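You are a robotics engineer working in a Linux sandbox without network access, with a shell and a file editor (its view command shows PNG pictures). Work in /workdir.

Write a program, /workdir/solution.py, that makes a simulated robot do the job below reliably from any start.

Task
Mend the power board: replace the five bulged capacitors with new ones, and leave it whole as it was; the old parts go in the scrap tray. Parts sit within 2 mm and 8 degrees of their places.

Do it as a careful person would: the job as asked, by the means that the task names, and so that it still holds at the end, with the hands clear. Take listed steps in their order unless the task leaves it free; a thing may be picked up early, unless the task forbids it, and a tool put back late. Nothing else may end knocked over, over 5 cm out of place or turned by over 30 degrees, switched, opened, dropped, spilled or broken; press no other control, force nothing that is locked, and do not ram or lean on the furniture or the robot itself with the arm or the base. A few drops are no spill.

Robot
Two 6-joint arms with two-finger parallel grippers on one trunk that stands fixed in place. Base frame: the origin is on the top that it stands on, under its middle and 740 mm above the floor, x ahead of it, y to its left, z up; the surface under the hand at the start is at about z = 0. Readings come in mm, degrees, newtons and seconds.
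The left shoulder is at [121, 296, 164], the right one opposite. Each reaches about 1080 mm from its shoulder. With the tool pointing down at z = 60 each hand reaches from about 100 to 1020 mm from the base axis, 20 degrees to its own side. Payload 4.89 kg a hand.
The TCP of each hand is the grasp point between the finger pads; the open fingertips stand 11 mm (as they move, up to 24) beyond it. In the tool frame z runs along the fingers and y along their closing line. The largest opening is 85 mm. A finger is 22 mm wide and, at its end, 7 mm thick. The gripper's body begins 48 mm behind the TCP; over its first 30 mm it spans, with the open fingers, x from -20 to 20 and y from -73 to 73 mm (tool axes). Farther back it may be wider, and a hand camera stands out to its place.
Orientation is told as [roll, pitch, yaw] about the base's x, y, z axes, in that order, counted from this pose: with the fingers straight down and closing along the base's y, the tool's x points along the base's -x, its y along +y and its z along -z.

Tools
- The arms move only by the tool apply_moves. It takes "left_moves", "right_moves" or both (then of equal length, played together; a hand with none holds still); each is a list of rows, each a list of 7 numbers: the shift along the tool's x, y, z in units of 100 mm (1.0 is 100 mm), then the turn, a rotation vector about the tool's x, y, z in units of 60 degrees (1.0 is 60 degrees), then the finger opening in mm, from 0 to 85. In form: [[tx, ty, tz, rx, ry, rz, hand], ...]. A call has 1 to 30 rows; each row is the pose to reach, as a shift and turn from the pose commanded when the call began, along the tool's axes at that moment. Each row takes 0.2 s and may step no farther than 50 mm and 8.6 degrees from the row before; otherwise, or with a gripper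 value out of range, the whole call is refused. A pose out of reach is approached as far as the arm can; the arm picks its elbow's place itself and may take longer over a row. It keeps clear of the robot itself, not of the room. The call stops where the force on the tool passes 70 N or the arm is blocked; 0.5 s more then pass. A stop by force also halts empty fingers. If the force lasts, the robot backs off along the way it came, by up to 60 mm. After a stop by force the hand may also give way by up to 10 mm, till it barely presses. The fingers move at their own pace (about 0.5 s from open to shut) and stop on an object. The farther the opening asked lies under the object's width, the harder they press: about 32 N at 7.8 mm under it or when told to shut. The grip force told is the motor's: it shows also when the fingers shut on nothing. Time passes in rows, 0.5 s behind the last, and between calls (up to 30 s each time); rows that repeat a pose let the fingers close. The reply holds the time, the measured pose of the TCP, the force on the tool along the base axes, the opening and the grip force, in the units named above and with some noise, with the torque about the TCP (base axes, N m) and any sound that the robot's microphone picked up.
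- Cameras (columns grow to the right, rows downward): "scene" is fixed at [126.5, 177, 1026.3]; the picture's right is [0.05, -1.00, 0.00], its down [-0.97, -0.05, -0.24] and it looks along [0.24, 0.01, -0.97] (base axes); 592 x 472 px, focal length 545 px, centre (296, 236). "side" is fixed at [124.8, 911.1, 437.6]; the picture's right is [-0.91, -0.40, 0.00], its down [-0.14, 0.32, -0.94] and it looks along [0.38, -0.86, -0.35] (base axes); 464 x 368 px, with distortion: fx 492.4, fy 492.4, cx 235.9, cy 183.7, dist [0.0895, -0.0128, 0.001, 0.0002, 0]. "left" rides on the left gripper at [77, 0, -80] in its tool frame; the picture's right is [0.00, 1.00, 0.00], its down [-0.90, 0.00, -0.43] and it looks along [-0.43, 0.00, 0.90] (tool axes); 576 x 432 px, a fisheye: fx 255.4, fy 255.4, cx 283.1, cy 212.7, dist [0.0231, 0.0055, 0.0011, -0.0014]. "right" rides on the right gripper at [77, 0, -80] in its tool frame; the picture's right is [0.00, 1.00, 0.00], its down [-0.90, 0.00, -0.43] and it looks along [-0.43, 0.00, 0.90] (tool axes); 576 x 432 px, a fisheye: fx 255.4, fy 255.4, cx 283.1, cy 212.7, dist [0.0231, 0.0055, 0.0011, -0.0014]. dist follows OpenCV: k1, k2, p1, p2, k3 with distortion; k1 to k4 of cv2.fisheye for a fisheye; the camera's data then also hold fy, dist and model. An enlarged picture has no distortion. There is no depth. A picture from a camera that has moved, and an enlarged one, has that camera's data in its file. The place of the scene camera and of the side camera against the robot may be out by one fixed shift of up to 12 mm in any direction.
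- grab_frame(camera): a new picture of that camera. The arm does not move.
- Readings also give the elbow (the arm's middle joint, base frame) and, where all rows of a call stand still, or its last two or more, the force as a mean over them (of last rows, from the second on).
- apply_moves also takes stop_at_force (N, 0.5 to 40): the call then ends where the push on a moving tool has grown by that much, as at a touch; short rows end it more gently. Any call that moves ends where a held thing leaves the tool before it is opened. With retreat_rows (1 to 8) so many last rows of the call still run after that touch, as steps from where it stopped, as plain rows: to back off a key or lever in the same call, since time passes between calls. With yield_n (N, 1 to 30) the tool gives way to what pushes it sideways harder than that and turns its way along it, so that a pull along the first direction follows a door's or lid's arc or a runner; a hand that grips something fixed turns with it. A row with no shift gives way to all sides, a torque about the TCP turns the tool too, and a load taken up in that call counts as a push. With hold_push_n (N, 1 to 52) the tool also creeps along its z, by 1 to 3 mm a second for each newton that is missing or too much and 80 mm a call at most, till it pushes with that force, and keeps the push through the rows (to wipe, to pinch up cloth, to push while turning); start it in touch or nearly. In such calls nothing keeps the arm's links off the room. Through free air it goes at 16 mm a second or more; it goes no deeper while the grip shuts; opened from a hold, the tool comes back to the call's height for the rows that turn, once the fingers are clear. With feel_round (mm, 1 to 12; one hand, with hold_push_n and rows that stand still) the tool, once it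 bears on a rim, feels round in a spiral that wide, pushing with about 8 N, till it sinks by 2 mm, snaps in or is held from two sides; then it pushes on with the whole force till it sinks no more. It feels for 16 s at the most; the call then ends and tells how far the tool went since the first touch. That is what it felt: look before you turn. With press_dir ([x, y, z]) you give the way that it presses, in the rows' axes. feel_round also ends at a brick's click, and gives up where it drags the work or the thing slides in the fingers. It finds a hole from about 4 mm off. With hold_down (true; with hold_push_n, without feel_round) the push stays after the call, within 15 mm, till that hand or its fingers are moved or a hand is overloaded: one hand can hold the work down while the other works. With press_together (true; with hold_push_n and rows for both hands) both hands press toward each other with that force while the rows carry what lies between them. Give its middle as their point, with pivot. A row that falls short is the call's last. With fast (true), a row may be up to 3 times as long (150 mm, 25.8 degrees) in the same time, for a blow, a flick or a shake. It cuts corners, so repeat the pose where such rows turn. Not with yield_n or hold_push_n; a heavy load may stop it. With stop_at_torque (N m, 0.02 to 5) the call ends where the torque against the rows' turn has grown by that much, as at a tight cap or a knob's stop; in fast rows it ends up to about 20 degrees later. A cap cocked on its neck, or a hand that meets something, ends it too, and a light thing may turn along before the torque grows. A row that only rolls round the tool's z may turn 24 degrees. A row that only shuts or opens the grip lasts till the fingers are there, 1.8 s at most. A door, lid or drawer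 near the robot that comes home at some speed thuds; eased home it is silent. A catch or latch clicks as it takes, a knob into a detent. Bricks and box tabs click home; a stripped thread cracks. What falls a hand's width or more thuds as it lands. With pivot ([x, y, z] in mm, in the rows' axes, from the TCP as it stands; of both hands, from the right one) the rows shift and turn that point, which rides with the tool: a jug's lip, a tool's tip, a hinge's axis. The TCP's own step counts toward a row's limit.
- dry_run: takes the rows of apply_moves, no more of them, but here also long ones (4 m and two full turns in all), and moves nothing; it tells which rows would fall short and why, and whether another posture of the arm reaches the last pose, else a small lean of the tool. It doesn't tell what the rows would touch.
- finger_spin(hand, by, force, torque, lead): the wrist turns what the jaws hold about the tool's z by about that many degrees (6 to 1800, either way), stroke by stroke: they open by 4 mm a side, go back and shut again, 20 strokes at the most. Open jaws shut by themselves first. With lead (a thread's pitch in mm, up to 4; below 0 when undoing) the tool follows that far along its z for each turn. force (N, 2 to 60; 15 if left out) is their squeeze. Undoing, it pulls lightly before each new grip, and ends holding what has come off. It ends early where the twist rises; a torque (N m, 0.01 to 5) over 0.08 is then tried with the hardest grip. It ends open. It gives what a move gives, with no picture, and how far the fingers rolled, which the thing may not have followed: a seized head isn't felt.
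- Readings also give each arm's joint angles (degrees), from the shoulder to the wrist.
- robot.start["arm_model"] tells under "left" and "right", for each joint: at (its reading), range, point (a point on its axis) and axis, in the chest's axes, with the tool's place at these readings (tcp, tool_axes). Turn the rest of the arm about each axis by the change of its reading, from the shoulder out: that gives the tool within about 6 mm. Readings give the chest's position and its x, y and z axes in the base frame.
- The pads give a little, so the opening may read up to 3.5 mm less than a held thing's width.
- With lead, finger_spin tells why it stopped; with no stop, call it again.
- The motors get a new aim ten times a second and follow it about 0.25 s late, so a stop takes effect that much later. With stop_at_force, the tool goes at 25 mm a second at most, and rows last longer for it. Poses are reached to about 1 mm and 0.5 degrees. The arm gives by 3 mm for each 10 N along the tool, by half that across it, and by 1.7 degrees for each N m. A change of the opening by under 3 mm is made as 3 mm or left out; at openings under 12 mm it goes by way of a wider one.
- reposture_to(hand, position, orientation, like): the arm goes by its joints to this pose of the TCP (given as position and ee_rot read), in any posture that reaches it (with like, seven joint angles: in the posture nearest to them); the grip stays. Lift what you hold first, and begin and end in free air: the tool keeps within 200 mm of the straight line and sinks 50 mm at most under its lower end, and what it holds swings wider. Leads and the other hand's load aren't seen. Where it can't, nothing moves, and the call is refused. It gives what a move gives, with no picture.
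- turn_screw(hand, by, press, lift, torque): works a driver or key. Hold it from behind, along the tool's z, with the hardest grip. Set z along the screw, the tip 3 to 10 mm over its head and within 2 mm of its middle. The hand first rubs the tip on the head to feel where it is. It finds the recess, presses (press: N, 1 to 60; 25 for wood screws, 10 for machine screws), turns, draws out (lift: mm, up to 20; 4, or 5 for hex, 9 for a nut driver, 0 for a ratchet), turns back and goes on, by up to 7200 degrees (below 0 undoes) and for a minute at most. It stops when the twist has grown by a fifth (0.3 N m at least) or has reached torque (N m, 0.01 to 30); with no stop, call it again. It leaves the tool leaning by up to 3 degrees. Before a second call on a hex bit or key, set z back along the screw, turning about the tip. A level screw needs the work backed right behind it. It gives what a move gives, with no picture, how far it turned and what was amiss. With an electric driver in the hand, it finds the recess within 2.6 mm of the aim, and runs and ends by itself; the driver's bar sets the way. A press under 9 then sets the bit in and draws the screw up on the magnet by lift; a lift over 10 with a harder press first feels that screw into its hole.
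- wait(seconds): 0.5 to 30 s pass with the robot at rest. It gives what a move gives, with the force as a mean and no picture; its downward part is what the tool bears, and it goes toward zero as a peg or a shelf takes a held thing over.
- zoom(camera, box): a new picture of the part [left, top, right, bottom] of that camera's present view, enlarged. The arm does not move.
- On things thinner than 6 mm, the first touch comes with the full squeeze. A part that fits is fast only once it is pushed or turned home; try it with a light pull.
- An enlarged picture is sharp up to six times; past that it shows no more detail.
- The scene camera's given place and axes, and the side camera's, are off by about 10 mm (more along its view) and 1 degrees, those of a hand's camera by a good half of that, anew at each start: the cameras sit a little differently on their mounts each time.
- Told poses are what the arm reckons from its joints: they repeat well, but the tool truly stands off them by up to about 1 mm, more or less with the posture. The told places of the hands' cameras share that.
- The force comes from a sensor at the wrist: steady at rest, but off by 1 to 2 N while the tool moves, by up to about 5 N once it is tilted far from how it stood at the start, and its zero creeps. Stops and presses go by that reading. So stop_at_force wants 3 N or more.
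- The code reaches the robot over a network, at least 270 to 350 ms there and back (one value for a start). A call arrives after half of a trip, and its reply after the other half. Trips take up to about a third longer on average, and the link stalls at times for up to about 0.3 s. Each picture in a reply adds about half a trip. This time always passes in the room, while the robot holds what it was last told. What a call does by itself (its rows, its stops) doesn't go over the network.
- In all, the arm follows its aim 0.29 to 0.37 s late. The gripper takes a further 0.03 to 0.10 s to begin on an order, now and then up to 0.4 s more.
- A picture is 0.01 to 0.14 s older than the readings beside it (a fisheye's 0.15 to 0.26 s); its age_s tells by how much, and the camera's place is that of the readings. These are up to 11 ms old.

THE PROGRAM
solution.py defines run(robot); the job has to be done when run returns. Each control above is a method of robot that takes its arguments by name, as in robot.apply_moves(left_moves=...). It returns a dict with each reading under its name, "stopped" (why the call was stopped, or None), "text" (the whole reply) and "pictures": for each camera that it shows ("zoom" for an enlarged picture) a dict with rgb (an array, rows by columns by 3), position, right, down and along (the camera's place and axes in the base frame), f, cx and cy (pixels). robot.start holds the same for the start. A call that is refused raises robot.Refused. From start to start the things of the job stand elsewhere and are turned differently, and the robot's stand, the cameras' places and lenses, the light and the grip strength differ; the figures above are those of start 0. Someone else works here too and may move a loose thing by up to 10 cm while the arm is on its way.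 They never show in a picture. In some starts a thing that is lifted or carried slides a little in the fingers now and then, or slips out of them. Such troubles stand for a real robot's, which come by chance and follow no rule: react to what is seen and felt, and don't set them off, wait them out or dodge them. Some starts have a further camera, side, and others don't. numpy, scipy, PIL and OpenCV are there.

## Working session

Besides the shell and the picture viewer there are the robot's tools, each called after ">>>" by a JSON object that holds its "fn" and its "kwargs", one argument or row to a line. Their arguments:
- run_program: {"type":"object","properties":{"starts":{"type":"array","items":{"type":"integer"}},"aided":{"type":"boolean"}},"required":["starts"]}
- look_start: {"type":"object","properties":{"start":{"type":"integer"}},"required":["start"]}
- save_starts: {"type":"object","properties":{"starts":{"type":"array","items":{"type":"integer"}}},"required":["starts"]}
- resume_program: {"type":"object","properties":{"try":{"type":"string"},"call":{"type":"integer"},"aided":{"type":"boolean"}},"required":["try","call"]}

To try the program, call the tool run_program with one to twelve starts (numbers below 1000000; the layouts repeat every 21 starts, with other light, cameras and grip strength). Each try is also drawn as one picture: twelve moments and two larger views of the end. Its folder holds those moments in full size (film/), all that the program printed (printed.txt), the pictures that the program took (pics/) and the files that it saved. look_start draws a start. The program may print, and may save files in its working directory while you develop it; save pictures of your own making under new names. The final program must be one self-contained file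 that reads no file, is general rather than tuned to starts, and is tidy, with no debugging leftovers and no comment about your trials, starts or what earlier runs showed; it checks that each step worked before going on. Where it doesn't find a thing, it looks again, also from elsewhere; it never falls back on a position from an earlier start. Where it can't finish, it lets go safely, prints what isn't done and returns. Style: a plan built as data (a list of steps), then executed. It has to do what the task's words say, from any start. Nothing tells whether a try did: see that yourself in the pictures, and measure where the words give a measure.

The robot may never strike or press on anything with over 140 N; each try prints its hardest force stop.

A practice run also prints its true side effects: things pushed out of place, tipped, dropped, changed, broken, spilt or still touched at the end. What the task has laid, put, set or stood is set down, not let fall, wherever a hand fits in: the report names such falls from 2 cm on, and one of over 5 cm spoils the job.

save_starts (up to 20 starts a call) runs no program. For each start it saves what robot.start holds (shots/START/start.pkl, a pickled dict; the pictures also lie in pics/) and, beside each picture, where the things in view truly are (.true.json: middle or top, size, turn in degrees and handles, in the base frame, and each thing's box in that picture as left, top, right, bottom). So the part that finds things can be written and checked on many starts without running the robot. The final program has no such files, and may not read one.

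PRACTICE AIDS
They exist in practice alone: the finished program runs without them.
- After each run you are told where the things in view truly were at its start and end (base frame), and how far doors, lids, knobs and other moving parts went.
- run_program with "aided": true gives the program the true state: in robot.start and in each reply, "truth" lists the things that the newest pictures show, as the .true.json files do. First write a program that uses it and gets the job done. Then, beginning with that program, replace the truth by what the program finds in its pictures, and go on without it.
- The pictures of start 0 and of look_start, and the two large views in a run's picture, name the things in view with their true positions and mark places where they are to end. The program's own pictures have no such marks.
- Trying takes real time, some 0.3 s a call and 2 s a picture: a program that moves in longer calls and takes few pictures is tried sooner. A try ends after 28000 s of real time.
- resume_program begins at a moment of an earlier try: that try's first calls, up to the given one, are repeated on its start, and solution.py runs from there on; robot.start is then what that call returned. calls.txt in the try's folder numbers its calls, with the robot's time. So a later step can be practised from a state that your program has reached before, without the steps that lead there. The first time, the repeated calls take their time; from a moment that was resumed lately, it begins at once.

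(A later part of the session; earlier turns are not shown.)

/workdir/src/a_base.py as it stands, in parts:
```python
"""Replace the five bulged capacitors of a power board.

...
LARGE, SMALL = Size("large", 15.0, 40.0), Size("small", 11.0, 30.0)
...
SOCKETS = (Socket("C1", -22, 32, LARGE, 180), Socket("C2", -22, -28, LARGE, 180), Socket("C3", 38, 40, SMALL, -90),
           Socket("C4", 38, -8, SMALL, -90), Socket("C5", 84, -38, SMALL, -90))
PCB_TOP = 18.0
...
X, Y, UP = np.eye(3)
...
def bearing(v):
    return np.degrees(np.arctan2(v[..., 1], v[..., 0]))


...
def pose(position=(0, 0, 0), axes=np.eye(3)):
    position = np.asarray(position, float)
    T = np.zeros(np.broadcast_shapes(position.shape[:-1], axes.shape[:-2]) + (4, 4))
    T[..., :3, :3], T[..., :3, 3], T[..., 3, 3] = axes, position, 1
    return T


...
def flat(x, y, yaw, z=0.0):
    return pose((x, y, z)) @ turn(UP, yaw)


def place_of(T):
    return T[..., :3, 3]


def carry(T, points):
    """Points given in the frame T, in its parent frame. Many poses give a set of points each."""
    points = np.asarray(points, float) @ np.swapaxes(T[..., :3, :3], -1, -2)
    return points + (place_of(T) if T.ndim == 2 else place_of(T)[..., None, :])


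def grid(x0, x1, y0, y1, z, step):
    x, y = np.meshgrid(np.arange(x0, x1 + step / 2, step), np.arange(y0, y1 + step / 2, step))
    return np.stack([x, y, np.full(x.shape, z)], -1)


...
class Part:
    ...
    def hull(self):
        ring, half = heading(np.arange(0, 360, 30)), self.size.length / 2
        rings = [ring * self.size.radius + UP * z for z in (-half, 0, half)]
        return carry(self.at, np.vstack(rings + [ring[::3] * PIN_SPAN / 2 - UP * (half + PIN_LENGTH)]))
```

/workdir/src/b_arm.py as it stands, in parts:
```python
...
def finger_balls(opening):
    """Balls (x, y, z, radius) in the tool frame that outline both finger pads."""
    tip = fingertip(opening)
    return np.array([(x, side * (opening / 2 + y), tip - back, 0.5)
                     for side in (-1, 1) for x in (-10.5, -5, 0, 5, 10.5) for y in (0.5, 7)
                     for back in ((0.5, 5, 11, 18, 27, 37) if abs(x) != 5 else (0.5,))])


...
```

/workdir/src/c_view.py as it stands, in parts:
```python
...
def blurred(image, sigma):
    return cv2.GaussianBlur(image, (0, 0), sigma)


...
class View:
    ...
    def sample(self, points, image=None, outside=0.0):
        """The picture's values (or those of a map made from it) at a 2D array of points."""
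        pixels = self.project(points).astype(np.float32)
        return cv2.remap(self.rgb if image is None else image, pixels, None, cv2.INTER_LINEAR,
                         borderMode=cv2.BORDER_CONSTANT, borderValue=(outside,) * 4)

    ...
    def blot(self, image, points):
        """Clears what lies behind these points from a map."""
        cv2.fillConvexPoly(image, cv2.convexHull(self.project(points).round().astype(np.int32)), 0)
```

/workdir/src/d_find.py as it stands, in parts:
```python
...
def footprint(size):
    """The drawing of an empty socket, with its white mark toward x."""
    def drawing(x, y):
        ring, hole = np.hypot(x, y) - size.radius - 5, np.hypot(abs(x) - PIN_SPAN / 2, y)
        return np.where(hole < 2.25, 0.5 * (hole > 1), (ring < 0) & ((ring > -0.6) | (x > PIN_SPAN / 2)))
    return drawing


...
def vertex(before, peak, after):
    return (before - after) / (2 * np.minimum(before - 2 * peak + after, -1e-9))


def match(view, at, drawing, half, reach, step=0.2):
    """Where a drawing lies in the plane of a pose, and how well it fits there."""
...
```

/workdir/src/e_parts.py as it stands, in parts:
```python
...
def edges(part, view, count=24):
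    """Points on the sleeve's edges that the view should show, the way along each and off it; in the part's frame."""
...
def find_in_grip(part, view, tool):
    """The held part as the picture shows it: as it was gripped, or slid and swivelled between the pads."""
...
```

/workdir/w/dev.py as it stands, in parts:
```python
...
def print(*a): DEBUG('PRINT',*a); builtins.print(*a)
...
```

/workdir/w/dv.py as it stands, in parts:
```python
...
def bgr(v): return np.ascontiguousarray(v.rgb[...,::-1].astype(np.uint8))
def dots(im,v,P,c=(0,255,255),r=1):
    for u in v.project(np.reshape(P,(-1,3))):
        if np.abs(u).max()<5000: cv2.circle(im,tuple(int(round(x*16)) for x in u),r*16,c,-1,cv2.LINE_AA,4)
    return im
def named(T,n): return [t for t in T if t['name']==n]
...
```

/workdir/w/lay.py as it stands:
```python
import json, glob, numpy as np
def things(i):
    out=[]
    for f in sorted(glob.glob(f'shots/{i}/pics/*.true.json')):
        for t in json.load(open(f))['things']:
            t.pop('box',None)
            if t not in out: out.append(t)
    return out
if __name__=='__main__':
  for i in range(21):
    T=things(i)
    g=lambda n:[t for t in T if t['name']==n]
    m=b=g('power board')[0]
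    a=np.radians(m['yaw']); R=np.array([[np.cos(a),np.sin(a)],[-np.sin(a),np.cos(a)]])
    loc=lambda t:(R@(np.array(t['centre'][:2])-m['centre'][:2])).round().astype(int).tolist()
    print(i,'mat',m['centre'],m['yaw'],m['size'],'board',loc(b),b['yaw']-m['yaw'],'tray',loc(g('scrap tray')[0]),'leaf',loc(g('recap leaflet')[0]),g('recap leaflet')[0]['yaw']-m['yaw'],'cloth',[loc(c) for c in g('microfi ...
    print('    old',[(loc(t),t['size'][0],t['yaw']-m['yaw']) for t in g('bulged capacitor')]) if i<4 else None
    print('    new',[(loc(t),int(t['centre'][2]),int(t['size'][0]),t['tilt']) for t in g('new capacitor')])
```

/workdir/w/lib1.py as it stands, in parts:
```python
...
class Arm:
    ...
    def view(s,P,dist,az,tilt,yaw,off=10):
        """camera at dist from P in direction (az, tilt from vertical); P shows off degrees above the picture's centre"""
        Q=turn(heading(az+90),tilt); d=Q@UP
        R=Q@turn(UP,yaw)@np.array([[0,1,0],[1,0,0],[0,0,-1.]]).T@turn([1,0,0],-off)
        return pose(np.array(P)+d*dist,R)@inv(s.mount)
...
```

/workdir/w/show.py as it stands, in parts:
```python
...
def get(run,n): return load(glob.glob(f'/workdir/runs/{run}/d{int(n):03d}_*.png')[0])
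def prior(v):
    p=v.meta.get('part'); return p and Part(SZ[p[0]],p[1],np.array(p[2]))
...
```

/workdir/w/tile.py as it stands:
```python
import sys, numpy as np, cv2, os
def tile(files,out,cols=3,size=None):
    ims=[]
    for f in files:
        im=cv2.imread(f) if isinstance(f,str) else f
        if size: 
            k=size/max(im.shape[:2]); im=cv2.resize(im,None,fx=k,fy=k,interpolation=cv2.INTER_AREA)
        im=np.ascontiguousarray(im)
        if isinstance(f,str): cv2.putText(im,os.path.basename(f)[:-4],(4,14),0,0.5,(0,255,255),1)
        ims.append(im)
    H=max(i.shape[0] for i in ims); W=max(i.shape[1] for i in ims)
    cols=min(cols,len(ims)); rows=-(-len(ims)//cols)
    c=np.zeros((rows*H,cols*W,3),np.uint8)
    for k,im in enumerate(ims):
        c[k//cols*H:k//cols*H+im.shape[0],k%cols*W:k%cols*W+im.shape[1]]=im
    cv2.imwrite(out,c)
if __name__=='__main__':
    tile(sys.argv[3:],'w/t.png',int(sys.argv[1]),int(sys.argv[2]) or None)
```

```bash
cd /workdir && for s in 24 29 30 35 36 37 40; do d=029_start$s; echo == $d; grep -E "PRINT|press 19|socket " runs/$d/log.txt | cut -c1-180; done
```

```text
== 029_start24
[  336 c180 p43] PRINT fit a new C1: the part slipped out of the fingers
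[  404 c217 p52] socket C1 [-0.46  0.24 -0.  ] 0.89
[  415 c222 p54] press 19 {} [-0.09  0.25 -4.74  0.39  0.06 -0.11]  [-4.1, -4.4, 18.4] []
[  424 c226 p55] press 19 {'feel_round': 3} [-1.64 -1.51  1.24 -0.45  0.06  0.14] heard: snap [-1.3, -1.0, 1.4] [': [-1.8, -1.4, -5.9]']
[  460 c246 p57] PRINT fit a new C2: the part slipped out of the fingers
[  533 c284 p66] socket C2 [-0.38  0.12 -0.  ] 0.88
[  545 c289 p68] press 19 {} [-0.38  0.94 -4.85  0.15  0.04  0.25]  [-2.5, -4.4, 18.6] []
[  562 c293 p69] press 19 {'feel_round': 3} [-0.99  1.32  0.6   3.76  0.24  0.18] heard: snap [-0.9, 0.1, 1.1] ['h: [2.1, -1.4, -5.0]']
[  638 c329 p75] socket C3 [0.22 0.33 0.  ] 0.86
[  641 c331 p76] PRINT fit a new C3: the part slipped out of the fingers
[  685 c358 p83] PRINT fit a new C3: a part is not where it was
[  824 c437 p106] socket C3 [-0.32 -0.05 -0.  ] 0.85
[  835 c442 p108] press 19 {} [-0.92 -0.11  1.01 -0.16 -0.11  0.02] heard: snap [-2.0, -2.5, 18.1] []
[  936 c493 p117] socket C4 [-0.2   0.19  0.  ] 0.85
[  947 c498 p119] press 19 {} [-0.44 -0.34  1.    0.22 -0.08  0.15] heard: snap [-3.3, -6.0, 17.6] []
[ 1038 c548 p128] socket C5 [-0.07  0.31  0.  ] 0.86
[ 1050 c553 p130] press 19 {} [-0.53  0.07  0.72  0.04  0.1   0.13] heard: snap [-0.7, -2.4, 17.5] []
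[ 1083 c577 p135] PRINT All five capacitors are replaced.
[ 1083 c577 p135] PRINT END clock 1083.40 cpu 104 calls 577 pics 136
== 029_start29
[  349 c185 p46] socket C1 [ 0.21  0.26 -0.  ] 0.89
[  360 c190 p48] press 19 {} [ 0.34  0.05 -3.31  0.3  -0.05 -0.08]  [-3.8, -4.4, 18.9] []
[  370 c194 p49] press 19 {'feel_round': 3} [-0.54 -0.64  0.72 -0.5  -0.29 -0.08] heard: snap [-0.7, -0.4, 0.9] [': [-0.2, -0.6, -5.0]']
[  460 c244 p58] socket C2 [ 0.43  0.67 -0.  ] 0.92
[  472 c249 p60] press 19 {} [ 0.66 -0.13 -3.68  0.23  0.01  0.09]  [-2.5, -4.7, 18.2] []
[  484 c253 p61] press 19 {'feel_round': 3} [ 0.7  -0.28  0.66 -0.37  0.21  0.07] heard: snap [-0.1, 0.2, 1.8] ['h: [-0.5, 0.1, -4.4]']
[  587 c306 p70] socket C3 [ 0.14  0.77 -0.  ] 0.85
[  597 c311 p72] press 19 {} [-0.32  0.16  0.87  0.12  0.02  0.02] heard: snap [-0.9, -5.4, 18.4] []
[  688 c362 p81] socket C4 [ 0.22  0.95 -0.  ] 0.86
[  698 c367 p83] press 19 {} [-0.53  0.24  0.91  0.09 -0.02  0.01] heard: snap [-3.3, -4.4, 21.0] []
[  742 c393 p87] PRINT fit a new C5: a part is not where it was
[  820 c431 p96] socket C5 [ 0.06  0.92 -0.  ] 0.84
[  831 c436 p98] press 19 {} [-0.87  0.27  0.97 -0.12 -0.09 -0.05] heard: snap [-2.0, -1.9, 18.8] []
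[  863 c460 p103] PRINT All five capacitors are replaced.
[  863 c460 p103] PRINT END clock 863.30 cpu 85 calls 460 pics 104
== 029_start30
[  392 c218 p53] socket C1 [0.03 0.1  0.  ] 0.91
[  403 c223 p55] press 19 {} [-0.12 -0.36 -3.61 -0.02 -0.12 -0.05]  [-2.7, -3.5, 17.2] []
[  418 c227 p56] press 19 {'feel_round': 3} [ 7.14  0.61 -4.8   0.7   0.8  -0.51]  [-3.0, 0.9, 8.7] ['uch: [0.6, 7.2, 0.4]']
[  420 c228 p56] PRINT fit a new C1: the pins did not find their holes
[  423 c231 p57] socket C1 [0.26 0.23 0.  ] 0.91
[  433 c236 p59] press 19 {} [ 1.9  -0.75 -3.64 -0.05 -0.27  0.21]  [-3.6, -6.4, 17.1] []
[  454 c240 p60] press 19 {'feel_round': 3} [ 3.6  -1.27  0.63 -0.43 -1.15 -0.2 ]  [7.2, 2.4, 6.6] ['h: [-1.5, 1.1, -4.0]']
[  458 c243 p61] PRINT fit a new C1: a part is not where it was
[  605 c341 p93] socket C1 [-0.18  0.14  0.  ] 0.83
[  615 c346 p95] press 19 {} [-0.05 -0.43 -3.99  0.28  0.22  0.11]  [-4.0, -3.4, 20.2] []
[  625 c350 p96] press 19 {'feel_round': 3} [-0.25 -0.99  0.63 -0.65 -0.2  -0.05] heard: snap [0.4, -0.3, 1.1] ['h: [-0.7, 0.0, -4.8]']
[  727 c402 p105] socket C2 [-0.12  0.26  0.  ] 0.91
[  738 c407 p107] press 19 {} [ 0.61 -0.27 -4.06  0.11 -0.04 -0.17]  [-3.7, -4.5, 20.2] []
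[  747 c411 p108] press 19 {'feel_round': 3} [-0.63 -0.92  0.61 -0.96 -0.45  0.01] heard: snap [-0.4, 0.6, 1.3] [': [-0.9, -0.1, -4.9]']
[  818 c447 p114] socket C3 [0.46 0.39 0.  ] 0.86
[  828 c452 p116] press 19 {} [-0.47  0.19  0.53 -0.1  -0.3   0.16] heard: snap [-2.3, -2.8, 19.8] []
[  889 c487 p122] socket C4 [0.6  0.41 0.  ] 0.85
[  900 c492 p124] press 19 {} [-0.74  0.19 -3.87 -0.03  0.16 -0.11]  [-4.0, -2.9, 17.9] []
[  910 c496 p125] press 19 {'feel_round': 3} [ 0.05  0.47  0.11  0.28 -0.29 -0.03] heard: snap [-0.2, 0.4, 1.3] ['ch: [0.0, 0.2, -4.7]']
[ 1008 c547 p134] socket C5 [0.95 0.5  0.  ] 0.85
[ 1018 c552 p136] press 19 {} [-0.39  0.29  0.41  0.25  0.01 -0.08] heard: snap [-1.3, -3.2, 19.7] []
[ 1050 c576 p141] PRINT All five capacitors are replaced.
[ 1050 c576 p141] PRINT END clock 1049.70 cpu 106 calls 576 pics 142
== 029_start35
[  353 c197 p47] socket C1 [0.23 0.18 0.  ] 0.89
[  364 c202 p49] press 19 {} [-0.42  0.71 -3.67  0.3   0.11 -0.07]  [-2.9, -3.8, 18.5] []
[  379 c206 p50] press 19 {'feel_round': 3} [-1.44  0.83  1.39  0.33 -0.16  0.17] heard: snap [0.2, -0.9, 2.3] ['h: [1.4, -1.9, -5.4]']
[  531 c287 p65] socket C2 [0.5  0.58 0.  ] 0.90
[  542 c292 p67] press 19 {} [-0.16  0.46 -3.61  0.21  0.21  0.03]  [-2.8, -4.2, 19.0] []
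[  551 c296 p68] press 19 {'feel_round': 3} [-1.14  0.32  1.52 -0.19 -0.25  0.17] heard: snap [-0.4, 0.1, 3.7] ['h: [0.3, -1.6, -5.7]']
[  622 c332 p74] socket C3 [0.58 0.48 0.  ] 0.85
[  632 c337 p76] press 19 {} [-0.84  0.18 -3.08  0.26 -0.07  0.01]  [-3.8, -3.5, 19.6] []
[  730 c388 p86] socket C4 [0.45 0.57 0.  ] 0.86
[  740 c393 p88] press 19 {} [-0.46  0.22  1.34 -0.04 -0.18  0.16] heard: snap [-0.4, -3.3, 16.7] []
[  834 c444 p97] socket C5 [0.54 0.77 0.  ] 0.86
[  844 c449 p99] press 19 {} [-0.6   0.02  1.24  0.06  0.21  0.03] heard: snap [-3.9, -3.3, 18.7] []
[  877 c473 p104] PRINT All five capacitors are replaced.
[  877 c473 p104] PRINT END clock 876.60 cpu 77 calls 473 pics 105
== 029_start36
[  436 c239 p60] socket C1 [-0.22  0.29  0.  ] 0.89
[  447 c244 p62] press 19 {} [ 0.02  0.75  0.09 -0.2   0.11  0.39] heard: snap [0.4, -3.1, 18.8] []
[  551 c296 p71] socket C2 [-0.03  0.41  0.  ] 0.92
[  562 c301 p73] press 19 {} [ 0.75  0.92  0.4  -0.19  0.32  0.1 ] heard: snap [-0.1, -4.1, 17.8] []
[  636 c337 p79] socket C3 [-0.24  0.44  0.  ] 0.87
[  646 c342 p81] press 19 {} [-0.7   0.17  0.46  0.05 -0.23 -0.08] heard: snap [-0.5, -3.6, 18.5] []
[  741 c392 p90] socket C4 [-0.05  0.6   0.  ] 0.87
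[  751 c397 p92] press 19 {} [-0.72  0.16  0.3  -0.16 -0.04 -0.06] heard: snap [-0.6, -4.0, 19.9] []
[  842 c447 p101] socket C5 [-0.07  0.57  0.  ] 0.86
[  852 c452 p103] press 19 {} [-0.42  0.34  0.13 -0.06 -0.12  0.24] heard: snap [-0.8, -0.5, 18.5] []
[  884 c476 p108] PRINT All five capacitors are replaced.
[  884 c476 p108] PRINT END clock 884.50 cpu 93 calls 476 pics 109
== 029_start37
[  344 c186 p44] socket C1 [-0.06 -0.39 -0.  ] 0.85
[  354 c191 p46] press 19 {} [0.78 0.26 0.81 0.14 0.05 0.08] heard: snap [-3.9, -2.0, 20.1] []
[  451 c242 p55] socket C2 [0.27 0.28 0.  ] 0.94
[  462 c247 p57] press 19 {} [ 0.7  -0.18  0.65  0.21  0.3   0.05] heard: snap [-7.1, -0.5, 20.9] []
[  486 c261 p59] PRINT fit a new C3: a part is not where it was
[  584 c313 p71] socket C3 [-0.97 -0.31  0.  ] 0.86
[  594 c318 p73] press 19 {} [-0.36  0.16  0.64  0.12 -0.11  0.06] heard: snap [-1.3, -2.7, 17.2] []
[  666 c354 p79] socket C4 [-0.89  0.51  0.  ] 0.86
[  676 c359 p81] press 19 {} [-0.35  0.21  0.71  0.23  0.15 -0.18] heard: snap [-4.6, -2.3, 20.2] []
[  773 c410 p90] socket C5 [-1.22  0.87  0.  ] 0.86
[  783 c415 p92] press 19 {} [-0.86  0.52 -4.42  0.22  0.04 -0.08]  [-2.2, -2.3, 16.7] []
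[  795 c419 p93] press 19 {'feel_round': 3} [ 0.39 -1.05  0.13 -2.19  0.16  0.15] heard: snap [1.1, -0.1, 1.8] [': [-0.9, -1.5, -4.6]']
[  826 c443 p98] PRINT All five capacitors are replaced.
[  826 c443 p98] PRINT END clock 826.50 cpu 84 calls 443 pics 99
== 029_start40
[  385 c205 p50] socket C1 [-0.91  0.34 -0.  ] 0.90
[  396 c210 p52] press 19 {} [ 0.37  0.4   1.13 -0.37  0.23  0.14] heard: snap [-1.3, 0.4, 17.2] []
[  467 c245 p58] socket C2 [-0.71  0.23 -0.  ] 0.91
[  478 c250 p60] press 19 {} [ 0.36  0.49  1.15 -0.09  0.15 -0.1 ] heard: snap [-4.3, -1.5, 19.9] []
[  549 c285 p66] socket C3 [-0.32  0.15 -0.  ] 0.86
[  560 c290 p68] press 19 {} [-0.81  0.28 -2.66 -0.05 -0.1  -0.06]  [-3.4, -3.6, 18.2] []
[  630 c327 p75] socket C4 [ 0.01  0.17 -0.  ] 0.86
[  641 c332 p77] press 19 {} [-0.13  0.39  1.34 -0.    0.04 -0.19] heard: snap [-3.9, -3.2, 18.6] []
[  707 c367 p83] socket C5 [0.23 0.16 0.  ] 0.85
[  718 c372 p85] press 19 {} [-0.63  0.23  2.19 -0.01 -0.01 -0.02] heard: snap [-3.5, -4.1, 18.8] []
[  751 c396 p90] PRINT All five capacitors are replaced.
[  751 c396 p90] PRINT END clock 750.70 cpu 72 calls 396 pics 91
```

```bash
cd /workdir && cat w/raw.py; ls runs | tail -14; ls -t w/e*.py | head -1 | xargs cat; cat runs/028*/printed.txt | cut -c1-200 | head -80
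```

```text
import numpy as np
R=[None]; G=[0]
def mv(rows,**k):
    r=R[0].apply_moves(right_moves=[[a/100,b/100,c/100,d/60,e/60,f/60,G[0]] for a,b,c,d,e,f in rows],**k)
    LOG.write(' '.join(map(str,(r['right_position'],r['right_ee_rot'],'F',r['right_force'],'T',r['right_torque'],r['right_gripper_width'],r['stopped'] and r['stopped'][:60] or '',[l for l in r['text'].splitlines() if 'heard' in l] or '')))+'\n'); LOG.flush()
    return r
def tr():
    r=R[0].grab_frame(camera='right')
    LOG.write('   '+str([(t['name'][:9],t['centre'],t['yaw'],t['tilt'],t['foot_top_z']) for t in r['truth'] if t['name'] in('recap kit mat',) or (t['name']=='new capacitor' and abs(t['centre'][0]-347)<50 and t['centre'][1]>200)])+'\n')
def run(robot):
    global LOG
    R[0]=robot; LOG=open('log.txt','w'); go(); LOG.close()
027_start31
027_start33
027_start39
027_start41
027_start7
028_start22
029_start24
029_start29
029_start30
029_start35
029_start36
029_start37
029_start40
029_start41
from ed import *
cut('g_job.py','    def survey_again(self):','    def give_up','''    def survey_again(self):
        """Frees the hand, forgets where things stand and looks at everything anew."""
        if self.arm.held:
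            with suppress(Trouble):
                self.put_down()
            self.lift()
        self.find_board()
        self.find_holders()
        if self.arm.held:
            self.put_down()
        self.loose = []
        self.find_new_parts()

    def attempt(self, name, step, *arguments):
        """Runs a step till it works, and tells whether it did. An obstruction or two failures call for a new survey."""
        doubt = 0
        for failures in range(TRIES):
            try:
                if failures and self.arm.aim[2, 3] < 90:
                    self.lift()
                if doubt >= 2 and self.holders:
                    doubt = 0
                    self.survey_again()
                DEBUG("STEP", name)
                step(self, *arguments)
                return True
            except (Trouble, self.robot.Refused) as trouble:
                print(f"{name}: {trouble}")
                doubt += 2 if isinstance(trouble, Obstructed) else 1
        return False

''')
```

```bash
cd /workdir && sed -n 208,218p runs/029_start41/calls.txt | cut -c1-200; cat w/show.py w/dv.py; cd w && python3 show.py 029_start41 3 520 51 52 53 54 55 85
```

```text
208 384.9 s zoom
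209 385.4 s zoom
210 389.5 s apply_moves
211 389.9 s zoom
212 391.9 s apply_moves
213 395.3 s apply_moves
214 396.5 s apply_moves
215 396.9 s zoom
216 398.7 s apply_moves
217 416.4 s apply_moves
218 418.5 s apply_moves
# usage: show.py RUN COLS SIZE n n n   : tiles pictures with the prior (red) and the refit (yellow)
from dv import *
SZ={'large':LARGE,'small':SMALL}
def get(run,n): return load(glob.glob(f'/workdir/runs/{run}/d{int(n):03d}_*.png')[0])
def prior(v):
    p=v.meta.get('part'); return p and Part(SZ[p[0]],p[1],np.array(p[2]))
if __name__=='__main__':
    run=sys.argv[1]; ims=[]
    for n in sys.argv[4:]:
        if ':' in n: run,n=n.split(':')
        v=get(run,n); im=bgr(v); p=prior(v)
        if p: dots(im,v,carry(p.at,edges(p,v,12)[0]),(0,0,255))
        cv2.putText(im,run[4:]+' '+os.path.basename(v.name),(5,20),0,.7,(0,255,255),2); ims.append(im)
    tile(ims,'/workdir/w/t.png',int(sys.argv[2]),int(sys.argv[3]))
import glob,json,sys,time,os,pickle
sys.path.insert(0,'/workdir/w')
from tile import tile
from lay import things
for _f in sorted(glob.glob('/workdir/src/*.py')): exec(compile(open(_f).read(),_f,'exec'))
np.set_printoptions(suppress=True,precision=2,linewidth=200)
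def load(f,cal=None):
    f=f.rsplit('.',1)[0] if f[-4:] in('.png','json') else f
    d=json.load(open(f+'.json')); d['rgb']=cv2.imread(f+'.png')[...,::-1].copy()
    if cal is None: cal=d.get('cal',np.zeros(6))
    v=View(d,camera_pose(d)@twist(cal)); v.meta=d; v.name=f; return v
def bgr(v): return np.ascontiguousarray(v.rgb[...,::-1].astype(np.uint8))
def dots(im,v,P,c=(0,255,255),r=1):
    for u in v.project(np.reshape(P,(-1,3))):
        if np.abs(u).max()<5000: cv2.circle(im,tuple(int(round(x*16)) for x in u),r*16,c,-1,cv2.LINE_AA,4)
    return im
def named(T,n): return [t for t in T if t['name']==n]
S9=[1,2,3,4,5,8,10,12,13,14,15,16]
```

View /workdir/w/t.png

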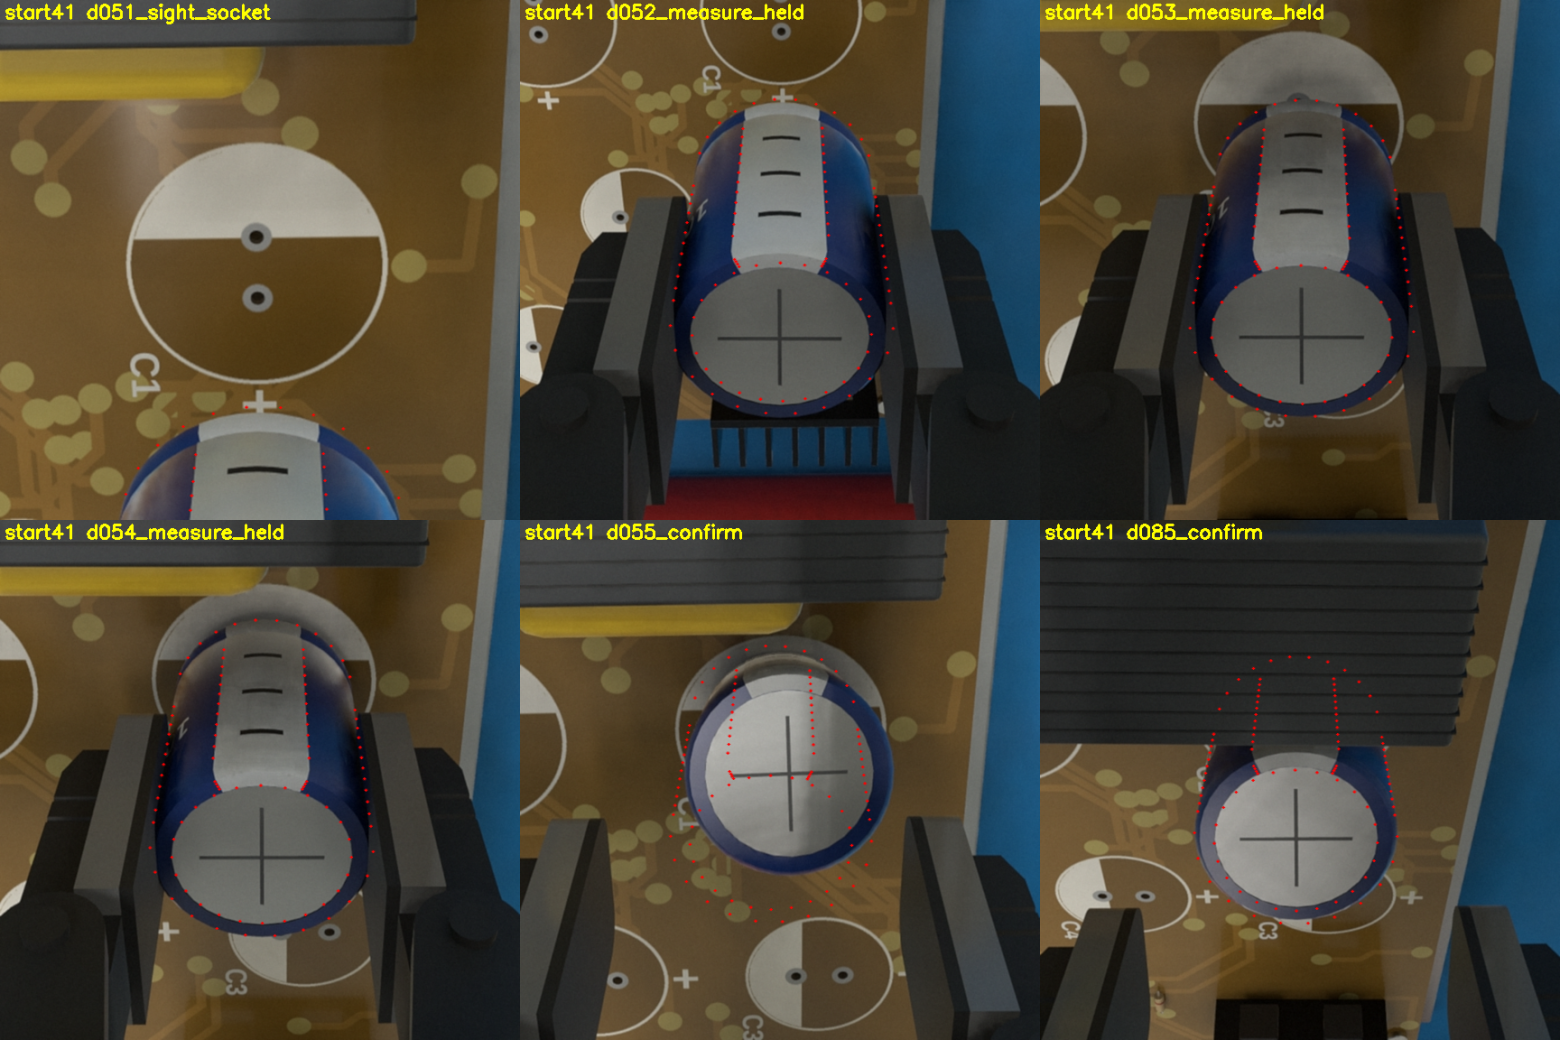

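```bash
cd /workdir && ls runs/028_start22 | head; cat runs/028_start22/log.txt | cut -c1-200 | head -70; cat runs/028_start22/solution.py 2>/dev/null | tail -30
```

```text
calls.txt
film
film.png
log.txt
printed.txt
solution.py
6 (-4, 0) hover [-4.   0.1  0.2] -> [-4.  -0.4  3.2] F [-1. -2. -5.] 
6 (-3, 0) hover [-3.   0.2 -0.5] -> [-2.9  0.3  3.2] F [-1. -1. -5.] 
6 (-2, 0) hover [-2.1 -0.7 -0.2] -> [-2.1 -0.5  3.2] F [-1. -1. -5.] 
6 (-1, 0) hover [-1.  -0.4 -0.3] -> [-1.1 -0.4  3.3] F [-1. -1. -5.] 
6 (0, 0) hover [0.  0.8 0.8] -> [0.5 1.2 4.1] F [-0.  2. -5.] 
6 (1, 0) hover [1.2 0.2 0.4] -> [1.3 1.1 3.6] F [-1.  2. -5.] 
6 (2, 0) hover [ 2.3 -0.1 -0.1] -> [ 1.6 -0.5  3.4] F [-1. -1. -6.] 
6 (3, 0) hover [ 2.5 -0.2  0.7] -> [ 2.4 -0.2  3.3] F [-1. -1. -6.] 
6 (4, 0) hover [ 4.1 -0.3 -0.1] -> [ 4.2 -0.3  3.3] F [-2. -2. -6.] 
6 (0, -4) hover [ 0.8 -4.6  0.2] -> [ 0.8 -4.7  3.4] F [-1. -2. -8.] 
6 (0, -3) hover [-0.3 -3.5  0. ] -> [-0.3 -3.6  3.4] F [-1. -1. -5.] 
6 (0, -2) hover [-0.2 -1.7  0.1] -> [-0.5 -2.5  3.5] F [-1. -1. -5.] 
6 (0, -1) hover [ 0.7 -1.2  0.6] -> [ 0.5 -1.2  3.5] F [-1. -1. -5.] 
6 (0, 1) hover [-0.6  1.7 -0.1] -> [-0.3  1.5  4.1] F [-1. -1. -5.] 
6 (0, 2) hover [0.9 1.3 0.4] -> [0.7 1.4 4. ] F [-0. -1. -6.] 
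6 (0, 3) hover [-0.4  2.3  0.5] -> [0.4 1.8 4.1] F [ 1. -4. -6.] 
6 (0, 4) hover [-0.4  4.  -0.3] -> [-0.4  3.6  3.4] F [-1. -1. -6.] 
21 (0, 4) hover [-0.4  4.7 -0.3] -> [-0.3  4.9  3.9] F [ -3.  -2. -18.] 
21 (4, 0) hover [ 4.2 -0.3 -0.4] -> [ 4.1 -0.2  4. ] F [ -4.  -4. -21.] 
21 (0, -3) hover [-0.  -3.4 -0.1] -> [ 0.  -3.3  4.3] F [ -4.  -4. -19.] 
21 (2, 0) hover [ 2.2 -0.6  0.3] -> [ 2.1 -0.5  4.6] F [ -4.  -4. -21.] 
21 (1, 0) hover [ 0.9 -0.5  0.4] -> [ 0.9 -0.   5.3] F [ -4.  -4. -21.] 
import numpy as np
from scipy.spatial.transform import Rotation
def run(robot):
    L=open('log.txt','w')
    def mv(rows,**k): return robot.apply_moves(right_moves=[[a/100,b/100,c/100,0,0,0,0] for a,b,c in rows],**k)
    r=mv([(0,0,0)]*2); p0=np.array(r['right_position'])
    A=Rotation.from_euler('xyz',r['right_ee_rot'],degrees=True).as_matrix()@np.diag([-1,1,-1])
    loc=lambda r:(A.T@(np.array(r['right_position'])-p0)).round(1)
    for F,x,y in [(6,x,0) for x in (-4,-3,-2,-1,0,1,2,3,4)]+[(6,0,y) for y in (-4,-3,-2,-1,1,2,3,4)]+[(21,0,4),(21,4,0),(21,0,-3),(21,2,0),(21,1,0)]:
        c=loc(r); r=mv([(0,0,-c[2])]*2)
        for _ in range(2): r=mv([np.array((x,y,0))-loc(r)]*2)
        h=loc(r); r=mv([(0,0,0)]*12,hold_push_n=F)
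        s=[l for l in r['text'].splitlines() if 'heard' in l]
        print(F,(x,y),'hover',h,'->',loc(r),'F',(A.T@r['right_force']).round(0),s or '',file=L,flush=True)
        if s: break
```

```bash
cd /workdir/w && python3 -c "import cv2;print(cv2.__version__)"; cat > t1.py <<'EOF'
from show import *
import re
def match2(view, at, drawing, half, reach, clear=None, step=0.2):
    def sheet(margin):
        return grid(-half[0] - margin, half[0] + margin, -half[1] - margin, half[1] + margin, 0, step)
    wanted = blurred(drawing(sheet(0)[..., 0], sheet(0)[..., 1]).astype(np.float32), 1)
    mask=None if clear is None else (view.sample(carry(at, sheet(0)), clear)>0.99).astype(np.uint8)
    fits = cv2.matchTemplate(view.sample(carry(at, sheet(reach))).min(-1), wanted, cv2.TM_CCOEFF_NORMED,mask=mask)
    row, column = np.unravel_index(fits.argmax(), fits.shape)
    if not (0 < row < len(fits) - 1 and 0 < column < len(fits) - 1):
        return place_of(at), 0.0
    peak = np.array([column + vertex(*fits[row, column - 1:column + 2]), row + vertex(*fits[row - 1:row + 2, column])])
    return carry(at, (*(peak * step - reach), 0)), fits[row, column]
for run in sys.argv[1:]:
    print('==',run)
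    sock=None
    for l in open(f'/workdir/runs/{run}/log.txt'):
        m=re.match(r'\[.* p(\d+)\] (\w+) (.*)',l)
        if not m: continue
        n,k,rest=int(m[1]),m[2],m[3]
        if k=='socket':
            sock=[s for s in SOCKETS if s.name==rest[:2]][0]; v=get(run,n); B=np.array(v.meta['board'])
            foot=B@flat(sock.x,sock.y,sock.stripe,PCB_TOP); h=sock.size.radius+6
            mid,f=match2(v,foot,footprint(sock.size),(h,h),6); foot=pose(mid-place_of(foot))@foot; print(sock.name)
        if k=='held' and sock:
            v=get(run,n); T=np.array(v.meta['tool']); p=prior(v); v.of_grip=True; p=find_in_grip(p,v,T)
            loc=inv(foot)@p.at; hh=loc[2,3]-p.size.length/2
            if hh>25: continue
            clear=np.ones(v.rgb.shape[:2],np.float32)
            v.blot(clear,np.vstack([p.centre+(p.hull()-p.centre)*(1+2.5/p.size.radius,1+2.5/p.size.radius,1)]))
            v.blot(clear,carry(T,finger_balls(2*p.size.radius)[:,:3]*(1.2,1.1,1)))
            mid,f=match2(v,foot,footprint(sock.size),(h,h),3,clear)
            print('   h %.1f'%hh,'socket now (tool)',(T[:3,:3].T@(mid-place_of(foot)))[:2],'fit %.2f'%f,'held',carry(inv(T),p.centre),'pins',carry(inv(T)@p.at,-UP*(p.size.length/2+5.5)))
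        if k=='press' and sock:
            if rest.startswith('30'): sock=None; continue
            a=np.array(re.search(r'\[(.*?)\]',rest)[1].split(),float); L=np.radians(sock.size.length/2+5.5+ (24 if sock.size==LARGE else 18))
            print('   push',rest[:22].split('[')[0],'pins at',np.array([a[0]+a[4]*L,a[1]-a[3]*L]),'z %.1f'%a[2],'SNAP' if 'snap' in rest else '')
EOF
python3 t1.py 029_start{24,29,30,35,41} 027_start22
```

```text
4.12.0
== 029_start24
C1
   h 15.7 socket now (tool) [-0.39  0.08] fit 0.95 held [-0.31 -0.57 23.69] pins [-0.19 -0.6  49.19]
   push 19 {}  pins at [-0.04 -0.09] z -4.7 
   h 4.9 socket now (tool) [-0.34  0.1 ] fit 0.94 held [-0.55 -0.56 23.67] pins [-0.52 -0.63 49.17]
   push 19 {'feel_round': 3}  pins at [-1.59 -1.12] z 1.2 SNAP
C2
   h 15.8 socket now (tool) [0.13 0.21] fit 0.90 held [-1.8  -0.59 23.2 ] pins [-1.77 -0.42 48.7 ]
   push 19 {}  pins at [-0.35  0.81] z -4.8 
   h 4.8 socket now (tool) [-0.3   0.14] fit 0.91 held [-1.96 -0.52 23.05] pins [-1.98 -0.45 48.55]
   push 19 {'feel_round': 3}  pins at [-0.78 -1.93] z 0.6 SNAP
C3
   h -3.6 socket now (tool) [0. 0.] fit 0.00 held [ 1.32 -1.18 23.68] pins [-17.76  -1.2   16.19]
   h 15.1 socket now (tool) [0. 0.] fit 0.00 held [-1.08 -0.27 21.91] pins [-17.9   -0.17  33.64]
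C3
   h 15.8 socket now (tool) [-0.04  0.18] fit 0.87 held [-0.51 -0.28 19.19] pins [-0.52 -0.38 39.69]
   push 19 {}  pins at [-0.99 -0.  ] z 1.0 SNAP
C4
   h 16.1 socket now (tool) [-0.2   0.09] fit 0.85 held [-2.24 -0.32 19.18] pins [-2.59 -0.41 39.67]
   push 19 {}  pins at [-0.49 -0.49] z 1.0 SNAP
C5
   h 16.4 socket now (tool) [-0.16  0.22] fit 0.85 held [-0.16 -0.3  18.68] pins [-0.07 -0.33 39.18]
   push 19 {}  pins at [-0.46  0.04] z 0.7 SNAP
== 029_start29
C1
   h 15.8 socket now (tool) [-0.43  0.41] fit 0.95 held [-0.73  0.13 26.58] pins [-0.71  0.14 52.08]
   push 19 {}  pins at [ 0.3  -0.21] z -3.3 
   h 3.1 socket now (tool) [-0.06  0.11] fit 0.91 held [-0.92  0.09 26.71] pins [-1.01  0.06 52.21]
   push 19 {'feel_round': 3}  pins at [-0.79 -0.21] z 0.7 SNAP
C2
   h 15.9 socket now (tool) [-0.45  0.17] fit 0.94 held [-0.31  0.11 23.86] pins [-0.04  0.16 49.36]
   push 19 {}  pins at [ 0.67 -0.33] z -3.7 
   h 3.9 socket now (tool) [-0.45  0.05] fit 0.94 held [-0.68  0.11 24.1 ] pins [-0.59  0.11 49.6 ]
   push 19 {'feel_round': 3}  pins at [0.88 0.04] z 0.7 SNAP
C3
   h 14.9 socket now (tool) [-0.37 -0.22] fit 0.87 held [-0.87  0.05 21.56] pins [-0.77  0.   42.06]
   push 19 {}  pins at [-0.31  0.08] z 0.9 SNAP
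C4
   h 15.2 socket now (tool) [-0.39  0.04] fit 0.87 held [-0.31  0.06 19.05] pins [-0.15  0.09 39.55]
   push 19 {}  pins at [-0.54  0.18] z 0.9 SNAP
C5
   h 16.1 socket now (tool) [-0.62  0.13] fit 0.87 held [-1.28  0.07 19.46] pins [-1.29  0.   39.96]
   push 19 {}  pins at [-0.93  0.35] z 1.0 SNAP
== 029_start30
C1
   h 15.7 socket now (tool) [-0.25  0.15] fit 0.96 held [-2.09  0.26 23.28] pins [-1.94  0.26 48.78]
   push 19 {}  pins at [-0.22 -0.34] z -3.6 
   h 3.5 socket now (tool) [-0.33  0.17] fit 0.96 held [-2.36  0.21 23.47] pins [-2.34  0.16 48.97]
   push 19 {'feel_round': 3}  pins at [7.83 0.01] z -4.8 
C1
   h 15.8 socket now (tool) [-0.52 -0.1 ] fit 0.87 held [-3.08  0.17 22.79] pins [-8.74  0.17 47.65]
   push 19 {}  pins at [ 1.67 -0.71] z -3.6 
   h 3.8 socket now (tool) [-0.19 -0.11] fit 0.82 held [-3.78  0.14 22.97] pins [-10.12   0.13  47.67]
   push 19 {'feel_round': 3}  pins at [ 2.61 -0.9 ] z 0.6 
C1
   h 16.3 socket now (tool) [0.02 0.04] fit 0.96 held [ 0.71 -0.14 24.46] pins [ 1.08 -0.39 49.95]
   push 19 {}  pins at [ 0.14 -0.67] z -4.0 
   h 3.6 socket now (tool) [ 0.04 -0.22] fit 0.95 held [ 0.41 -0.18 24.68] pins [ 0.64 -0.47 50.18]
   push 19 {'feel_round': 3}  pins at [-0.42 -0.43] z 0.6 SNAP
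C2
   h 15.8 socket now (tool) [-0.15  0.25] fit 0.94 held [-1.45 -0.14 23.78] pins [-1.59 -0.05 49.28]
   push 19 {}  pins at [ 0.58 -0.37] z -4.1 
   h 4.0 socket now (tool) [-0.01  0.26] fit 0.95 held [-1.68 -0.15 23.86] pins [-1.96 -0.12 49.36]
   push 19 {'feel_round': 3}  pins at [-1.02 -0.09] z 0.6 SNAP
C3
   h 16.0 socket now (tool) [-0.28  0.17] fit 0.87 held [-1.83 -0.16 19.08] pins [-1.9  -0.2  39.58]
   push 19 {}  pins at [-0.67  0.26] z 0.5 SNAP
C4
   h 15.7 socket now (tool) [-0.41 -0.  ] fit 0.87 held [-0.01 -0.13 19.4 ] pins [ 0.04 -0.15 39.9 ]
   push 19 {}  pins at [-0.63  0.21] z -3.9 
   h 3.8 socket now (tool) [-0.02 -0.01] fit 0.85 held [-0.01 -0.14 19.37] pins [ 0.06 -0.17 39.87]
   push 19 {'feel_round': 3}  pins at [-0.14  0.28] z 0.1 SNAP
C5
   h 16.4 socket now (tool) [-0.21 -0.06] fit 0.86 held [-1.52 -0.17 19.69] pins [-1.52 -0.25 40.19]
   push 19 {}  pins at [-0.38  0.12] z 0.4 SNAP
== 029_start35
C1
   h 16.8 socket now (tool) [-0.28  0.51] fit 0.96 held [-0.64  0.71 23.74] pins [-0.57  0.74 49.24]
   push 19 {}  pins at [-0.32  0.45] z -3.7 
   h 3.9 socket now (tool) [-0.29  0.37] fit 0.96 held [-0.99  0.7  24.  ] pins [-1.04  0.73 49.5 ]
   push 19 {'feel_round': 3}  pins at [-1.58  0.54] z 1.4 SNAP
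C2
   h 15.9 socket now (tool) [-0.4   0.27] fit 0.95 held [-1.09  0.68 24.19] pins [-0.98  0.67 49.69]
   push 19 {}  pins at [0.02 0.28] z -3.6 
   h 3.9 socket now (tool) [-0.21  0.17] fit 0.95 held [-1.44  0.64 24.42] pins [-1.49  0.63 49.92]
   push 19 {'feel_round': 3}  pins at [-1.36  0.48] z 1.5 SNAP
C3
   h 16.3 socket now (tool) [-0.33  0.04] fit 0.87 held [-0.95  0.67 20.17] pins [-0.71  0.63 40.67]
   push 19 {}  pins at [-0.89  0.01] z -3.1 
C4
   h 16.4 socket now (tool) [-0.59 -0.01] fit 0.87 held [-0.25  0.68 19.78] pins [-0.31  0.71 40.28]
   push 19 {}  pins at [-0.58  0.25] z 1.3 SNAP
C5
   h 17.2 socket now (tool) [-0.57  0.04] fit 0.86 held [-0.69  0.66 20.31] pins [-0.54  0.58 40.8 ]
   push 19 {}  pins at [-0.46 -0.02] z 1.2 SNAP
== 029_start41
C1
   h 16.1 socket now (tool) [-0.33 -0.02] fit 0.95 held [-1.42 -0.27 24.28] pins [-1.32 -0.14 49.78]
   push 19 {}  pins at [ 0.19 -0.82] z -3.4 
   h 3.6 socket now (tool) [-0.33 -0.04] fit 0.93 held [-1.61 -0.28 24.37] pins [-1.58 -0.18 49.87]
   push 19 {'feel_round': 3}  pins at [ 3.79 -0.92] z -1.6 
== 027_start22
C1
   h 15.4 socket now (tool) [-0.26  0.28] fit 0.96 held [ 0.02  0.88 24.26] pins [ 0.22  0.91 49.76]
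   push 12 {}  pins at [-0.   1.1] z -1.8 
   push 19 {}  pins at [0.39 1.57] z 1.0 SNAP
C2
   h 16.1 socket now (tool) [-0.22  0.1 ] fit 0.95 held [ 0.12  0.91 24.4 ] pins [ 0.01  1.15 49.9 ]
   push 12 {}  pins at [0.24 1.38] z -3.4 
   push 12 {'feel_round': 3}  pins at [-1.15  1.41] z 1.1 SNAP
C3
   h 14.8 socket now (tool) [-0.12 -0.17] fit 0.86 held [ 0.89  0.86 19.49] pins [ 1.26  0.85 39.99]
   push 12 {}  pins at [-0.61  0.23] z -3.3 
   push 12 {'feel_round': 3}  pins at [0.15 0.04] z 0.5 SNAP
C4
   h 16.2 socket now (tool) [-0.3   0.09] fit 0.85 held [-1.24  0.88 19.68] pins [-1.35  0.91 40.18]
   push 12 {}  pins at [-0.8   0.23] z -1.9 
   push 19 {}  pins at [-0.72  0.13] z 0.8 SNAP
C5
   h 15.5 socket now (tool) [-0.26  0.03] fit 0.86 held [-0.94  0.9  19.42] pins [-0.86  1.   39.92]
   push 12 {}  pins at [-1.35  0.56] z -4.2 
   push 12 {'feel_round': 3}  pins at [0.39 0.39] z -1.8 
   push 19 {}  pins at [-0.54  0.46] z 0.9 SNAP
```

```bash
cd /workdir/w && cat > t2.py <<'EOF'
from show import *
ims=[]
for run,n in (('027_start22',58),('029_start24',55),('029_start24',69),('029_start35',50),('029_start41',54),('029_start30',56)):
    v=get(run,n); T=np.array(v.meta['tool']); p=prior(v); v.of_grip=True; p=find_in_grip(p,v,T)
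    tr=min(named(v.meta['truth'],'new capacitor'),key=lambda t:norm(np.array(t['centre'])-p.centre))
    B=np.array(v.meta['board'])
    print(run,n,'est',p.centre,bearing(p.at[:3,0]),p.tilt,'truth',{k:tr[k] for k in tr if k not in('box','name')},'\n   board est',place_of(B),bearing(B[:3,0]),[(t['centre'],t['yaw']) for t in named(v.meta['truth'],'power board')],'cal',np.array(v.meta['cal']))
    im=bgr(v); dots(im,v,carry(p.at,edges(p,v,24)[0]),(0,255,255)); ims.append(im)
tile(ims,'/workdir/w/t.png',3,640)
EOF
python3 t2.py
```

```text
027_start22 58 est [380.62   8.64  53.57] 89.87847639015551 0.1376721295271902 truth {'centre': [380.0, 8.0, 51.0], 'size': [29.0, 29.0, 46.0], 'yaw': -90.0, 'tilt': 0, 'foot_top_z': [29.0, 74.0]} 
   board est [350.06 -13.22   0.16] -89.87514757200104 [([350.0, -14.0, 37.0], -90.0)] cal [-0.32  0.21  1.34 -0.33  0.41  0.24]
029_start24 55 est [384.8    8.82  42.82] 90.04926921097677 0.27354974147315797 truth {'centre': [384.0, 9.0, 41.0], 'size': [29.0, 29.0, 46.0], 'yaw': -90.0, 'tilt': 1, 'foot_top_z': [18.0, 64.0]} 
   board est [351.34 -14.1   -0.04] -90.11601088076297 [([350.0, -14.0, 37.0], -90.0)] cal [-0.29 -1.9   9.61  0.13 -0.74  0.16]
029_start24 69 est [324.97   8.42  42.74] 89.97903398290232 0.10755925324882129 truth {'centre': [324.0, 9.0, 41.0], 'size': [29.0, 29.0, 46.0], 'yaw': -90.0, 'tilt': 0, 'foot_top_z': [18.0, 64.0]} 
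   board est [351.34 -14.1   -0.04] -90.11601088076297 [([350.0, -14.0, 37.0], -90.0)] cal [-0.29 -1.9   9.61  0.13 -0.74  0.16]
029_start35 50 est [383.11   9.3   41.91] 90.29410303612664 0.18798384901684473 truth {'centre': [382.0, 9.0, 40.0], 'size': [29.0, 29.0, 46.0], 'yaw': -90.0, 'tilt': 0, 'foot_top_z': [17.0, 63.0]} 
   board est [350.51 -13.47  -0.02] -89.75428791437217 [([350.0, -14.0, 37.0], -90.0)] cal [ 0.3   0.57 15.17  0.32  0.27 -0.42]
029_start41 54 est [382.88 107.85  41.39] 90.22485216112432 0.46587180061713684 truth {'centre': [382.0, 109.0, 40.0], 'size': [29.0, 29.0, 46.0], 'yaw': -90.0, 'tilt': 1, 'foot_top_z': [17.0, 63.0]} 
   board est [350.36  85.36  -0.22] -89.84954016144964 [([350.0, 86.0, 37.0], -90.0)] cal [  1.4   -4.29 -13.18  -0.19   0.11   0.19]
029_start30 56 est [383.36  58.06  41.64] 90.17822481332652 0.36157905582627897 truth {'centre': [382.0, 59.0, 39.0], 'size': [29.0, 29.0, 46.0], 'yaw': -90.0, 'tilt': 0, 'foot_top_z': [16.0, 62.0]} 
   board est [351.02  35.73   0.11] -89.8155798923509 [([350.0, 36.0, 37.0], -90.0)] cal [ 2.1   4.48  1.74  0.23  0.42 -0.25]
```

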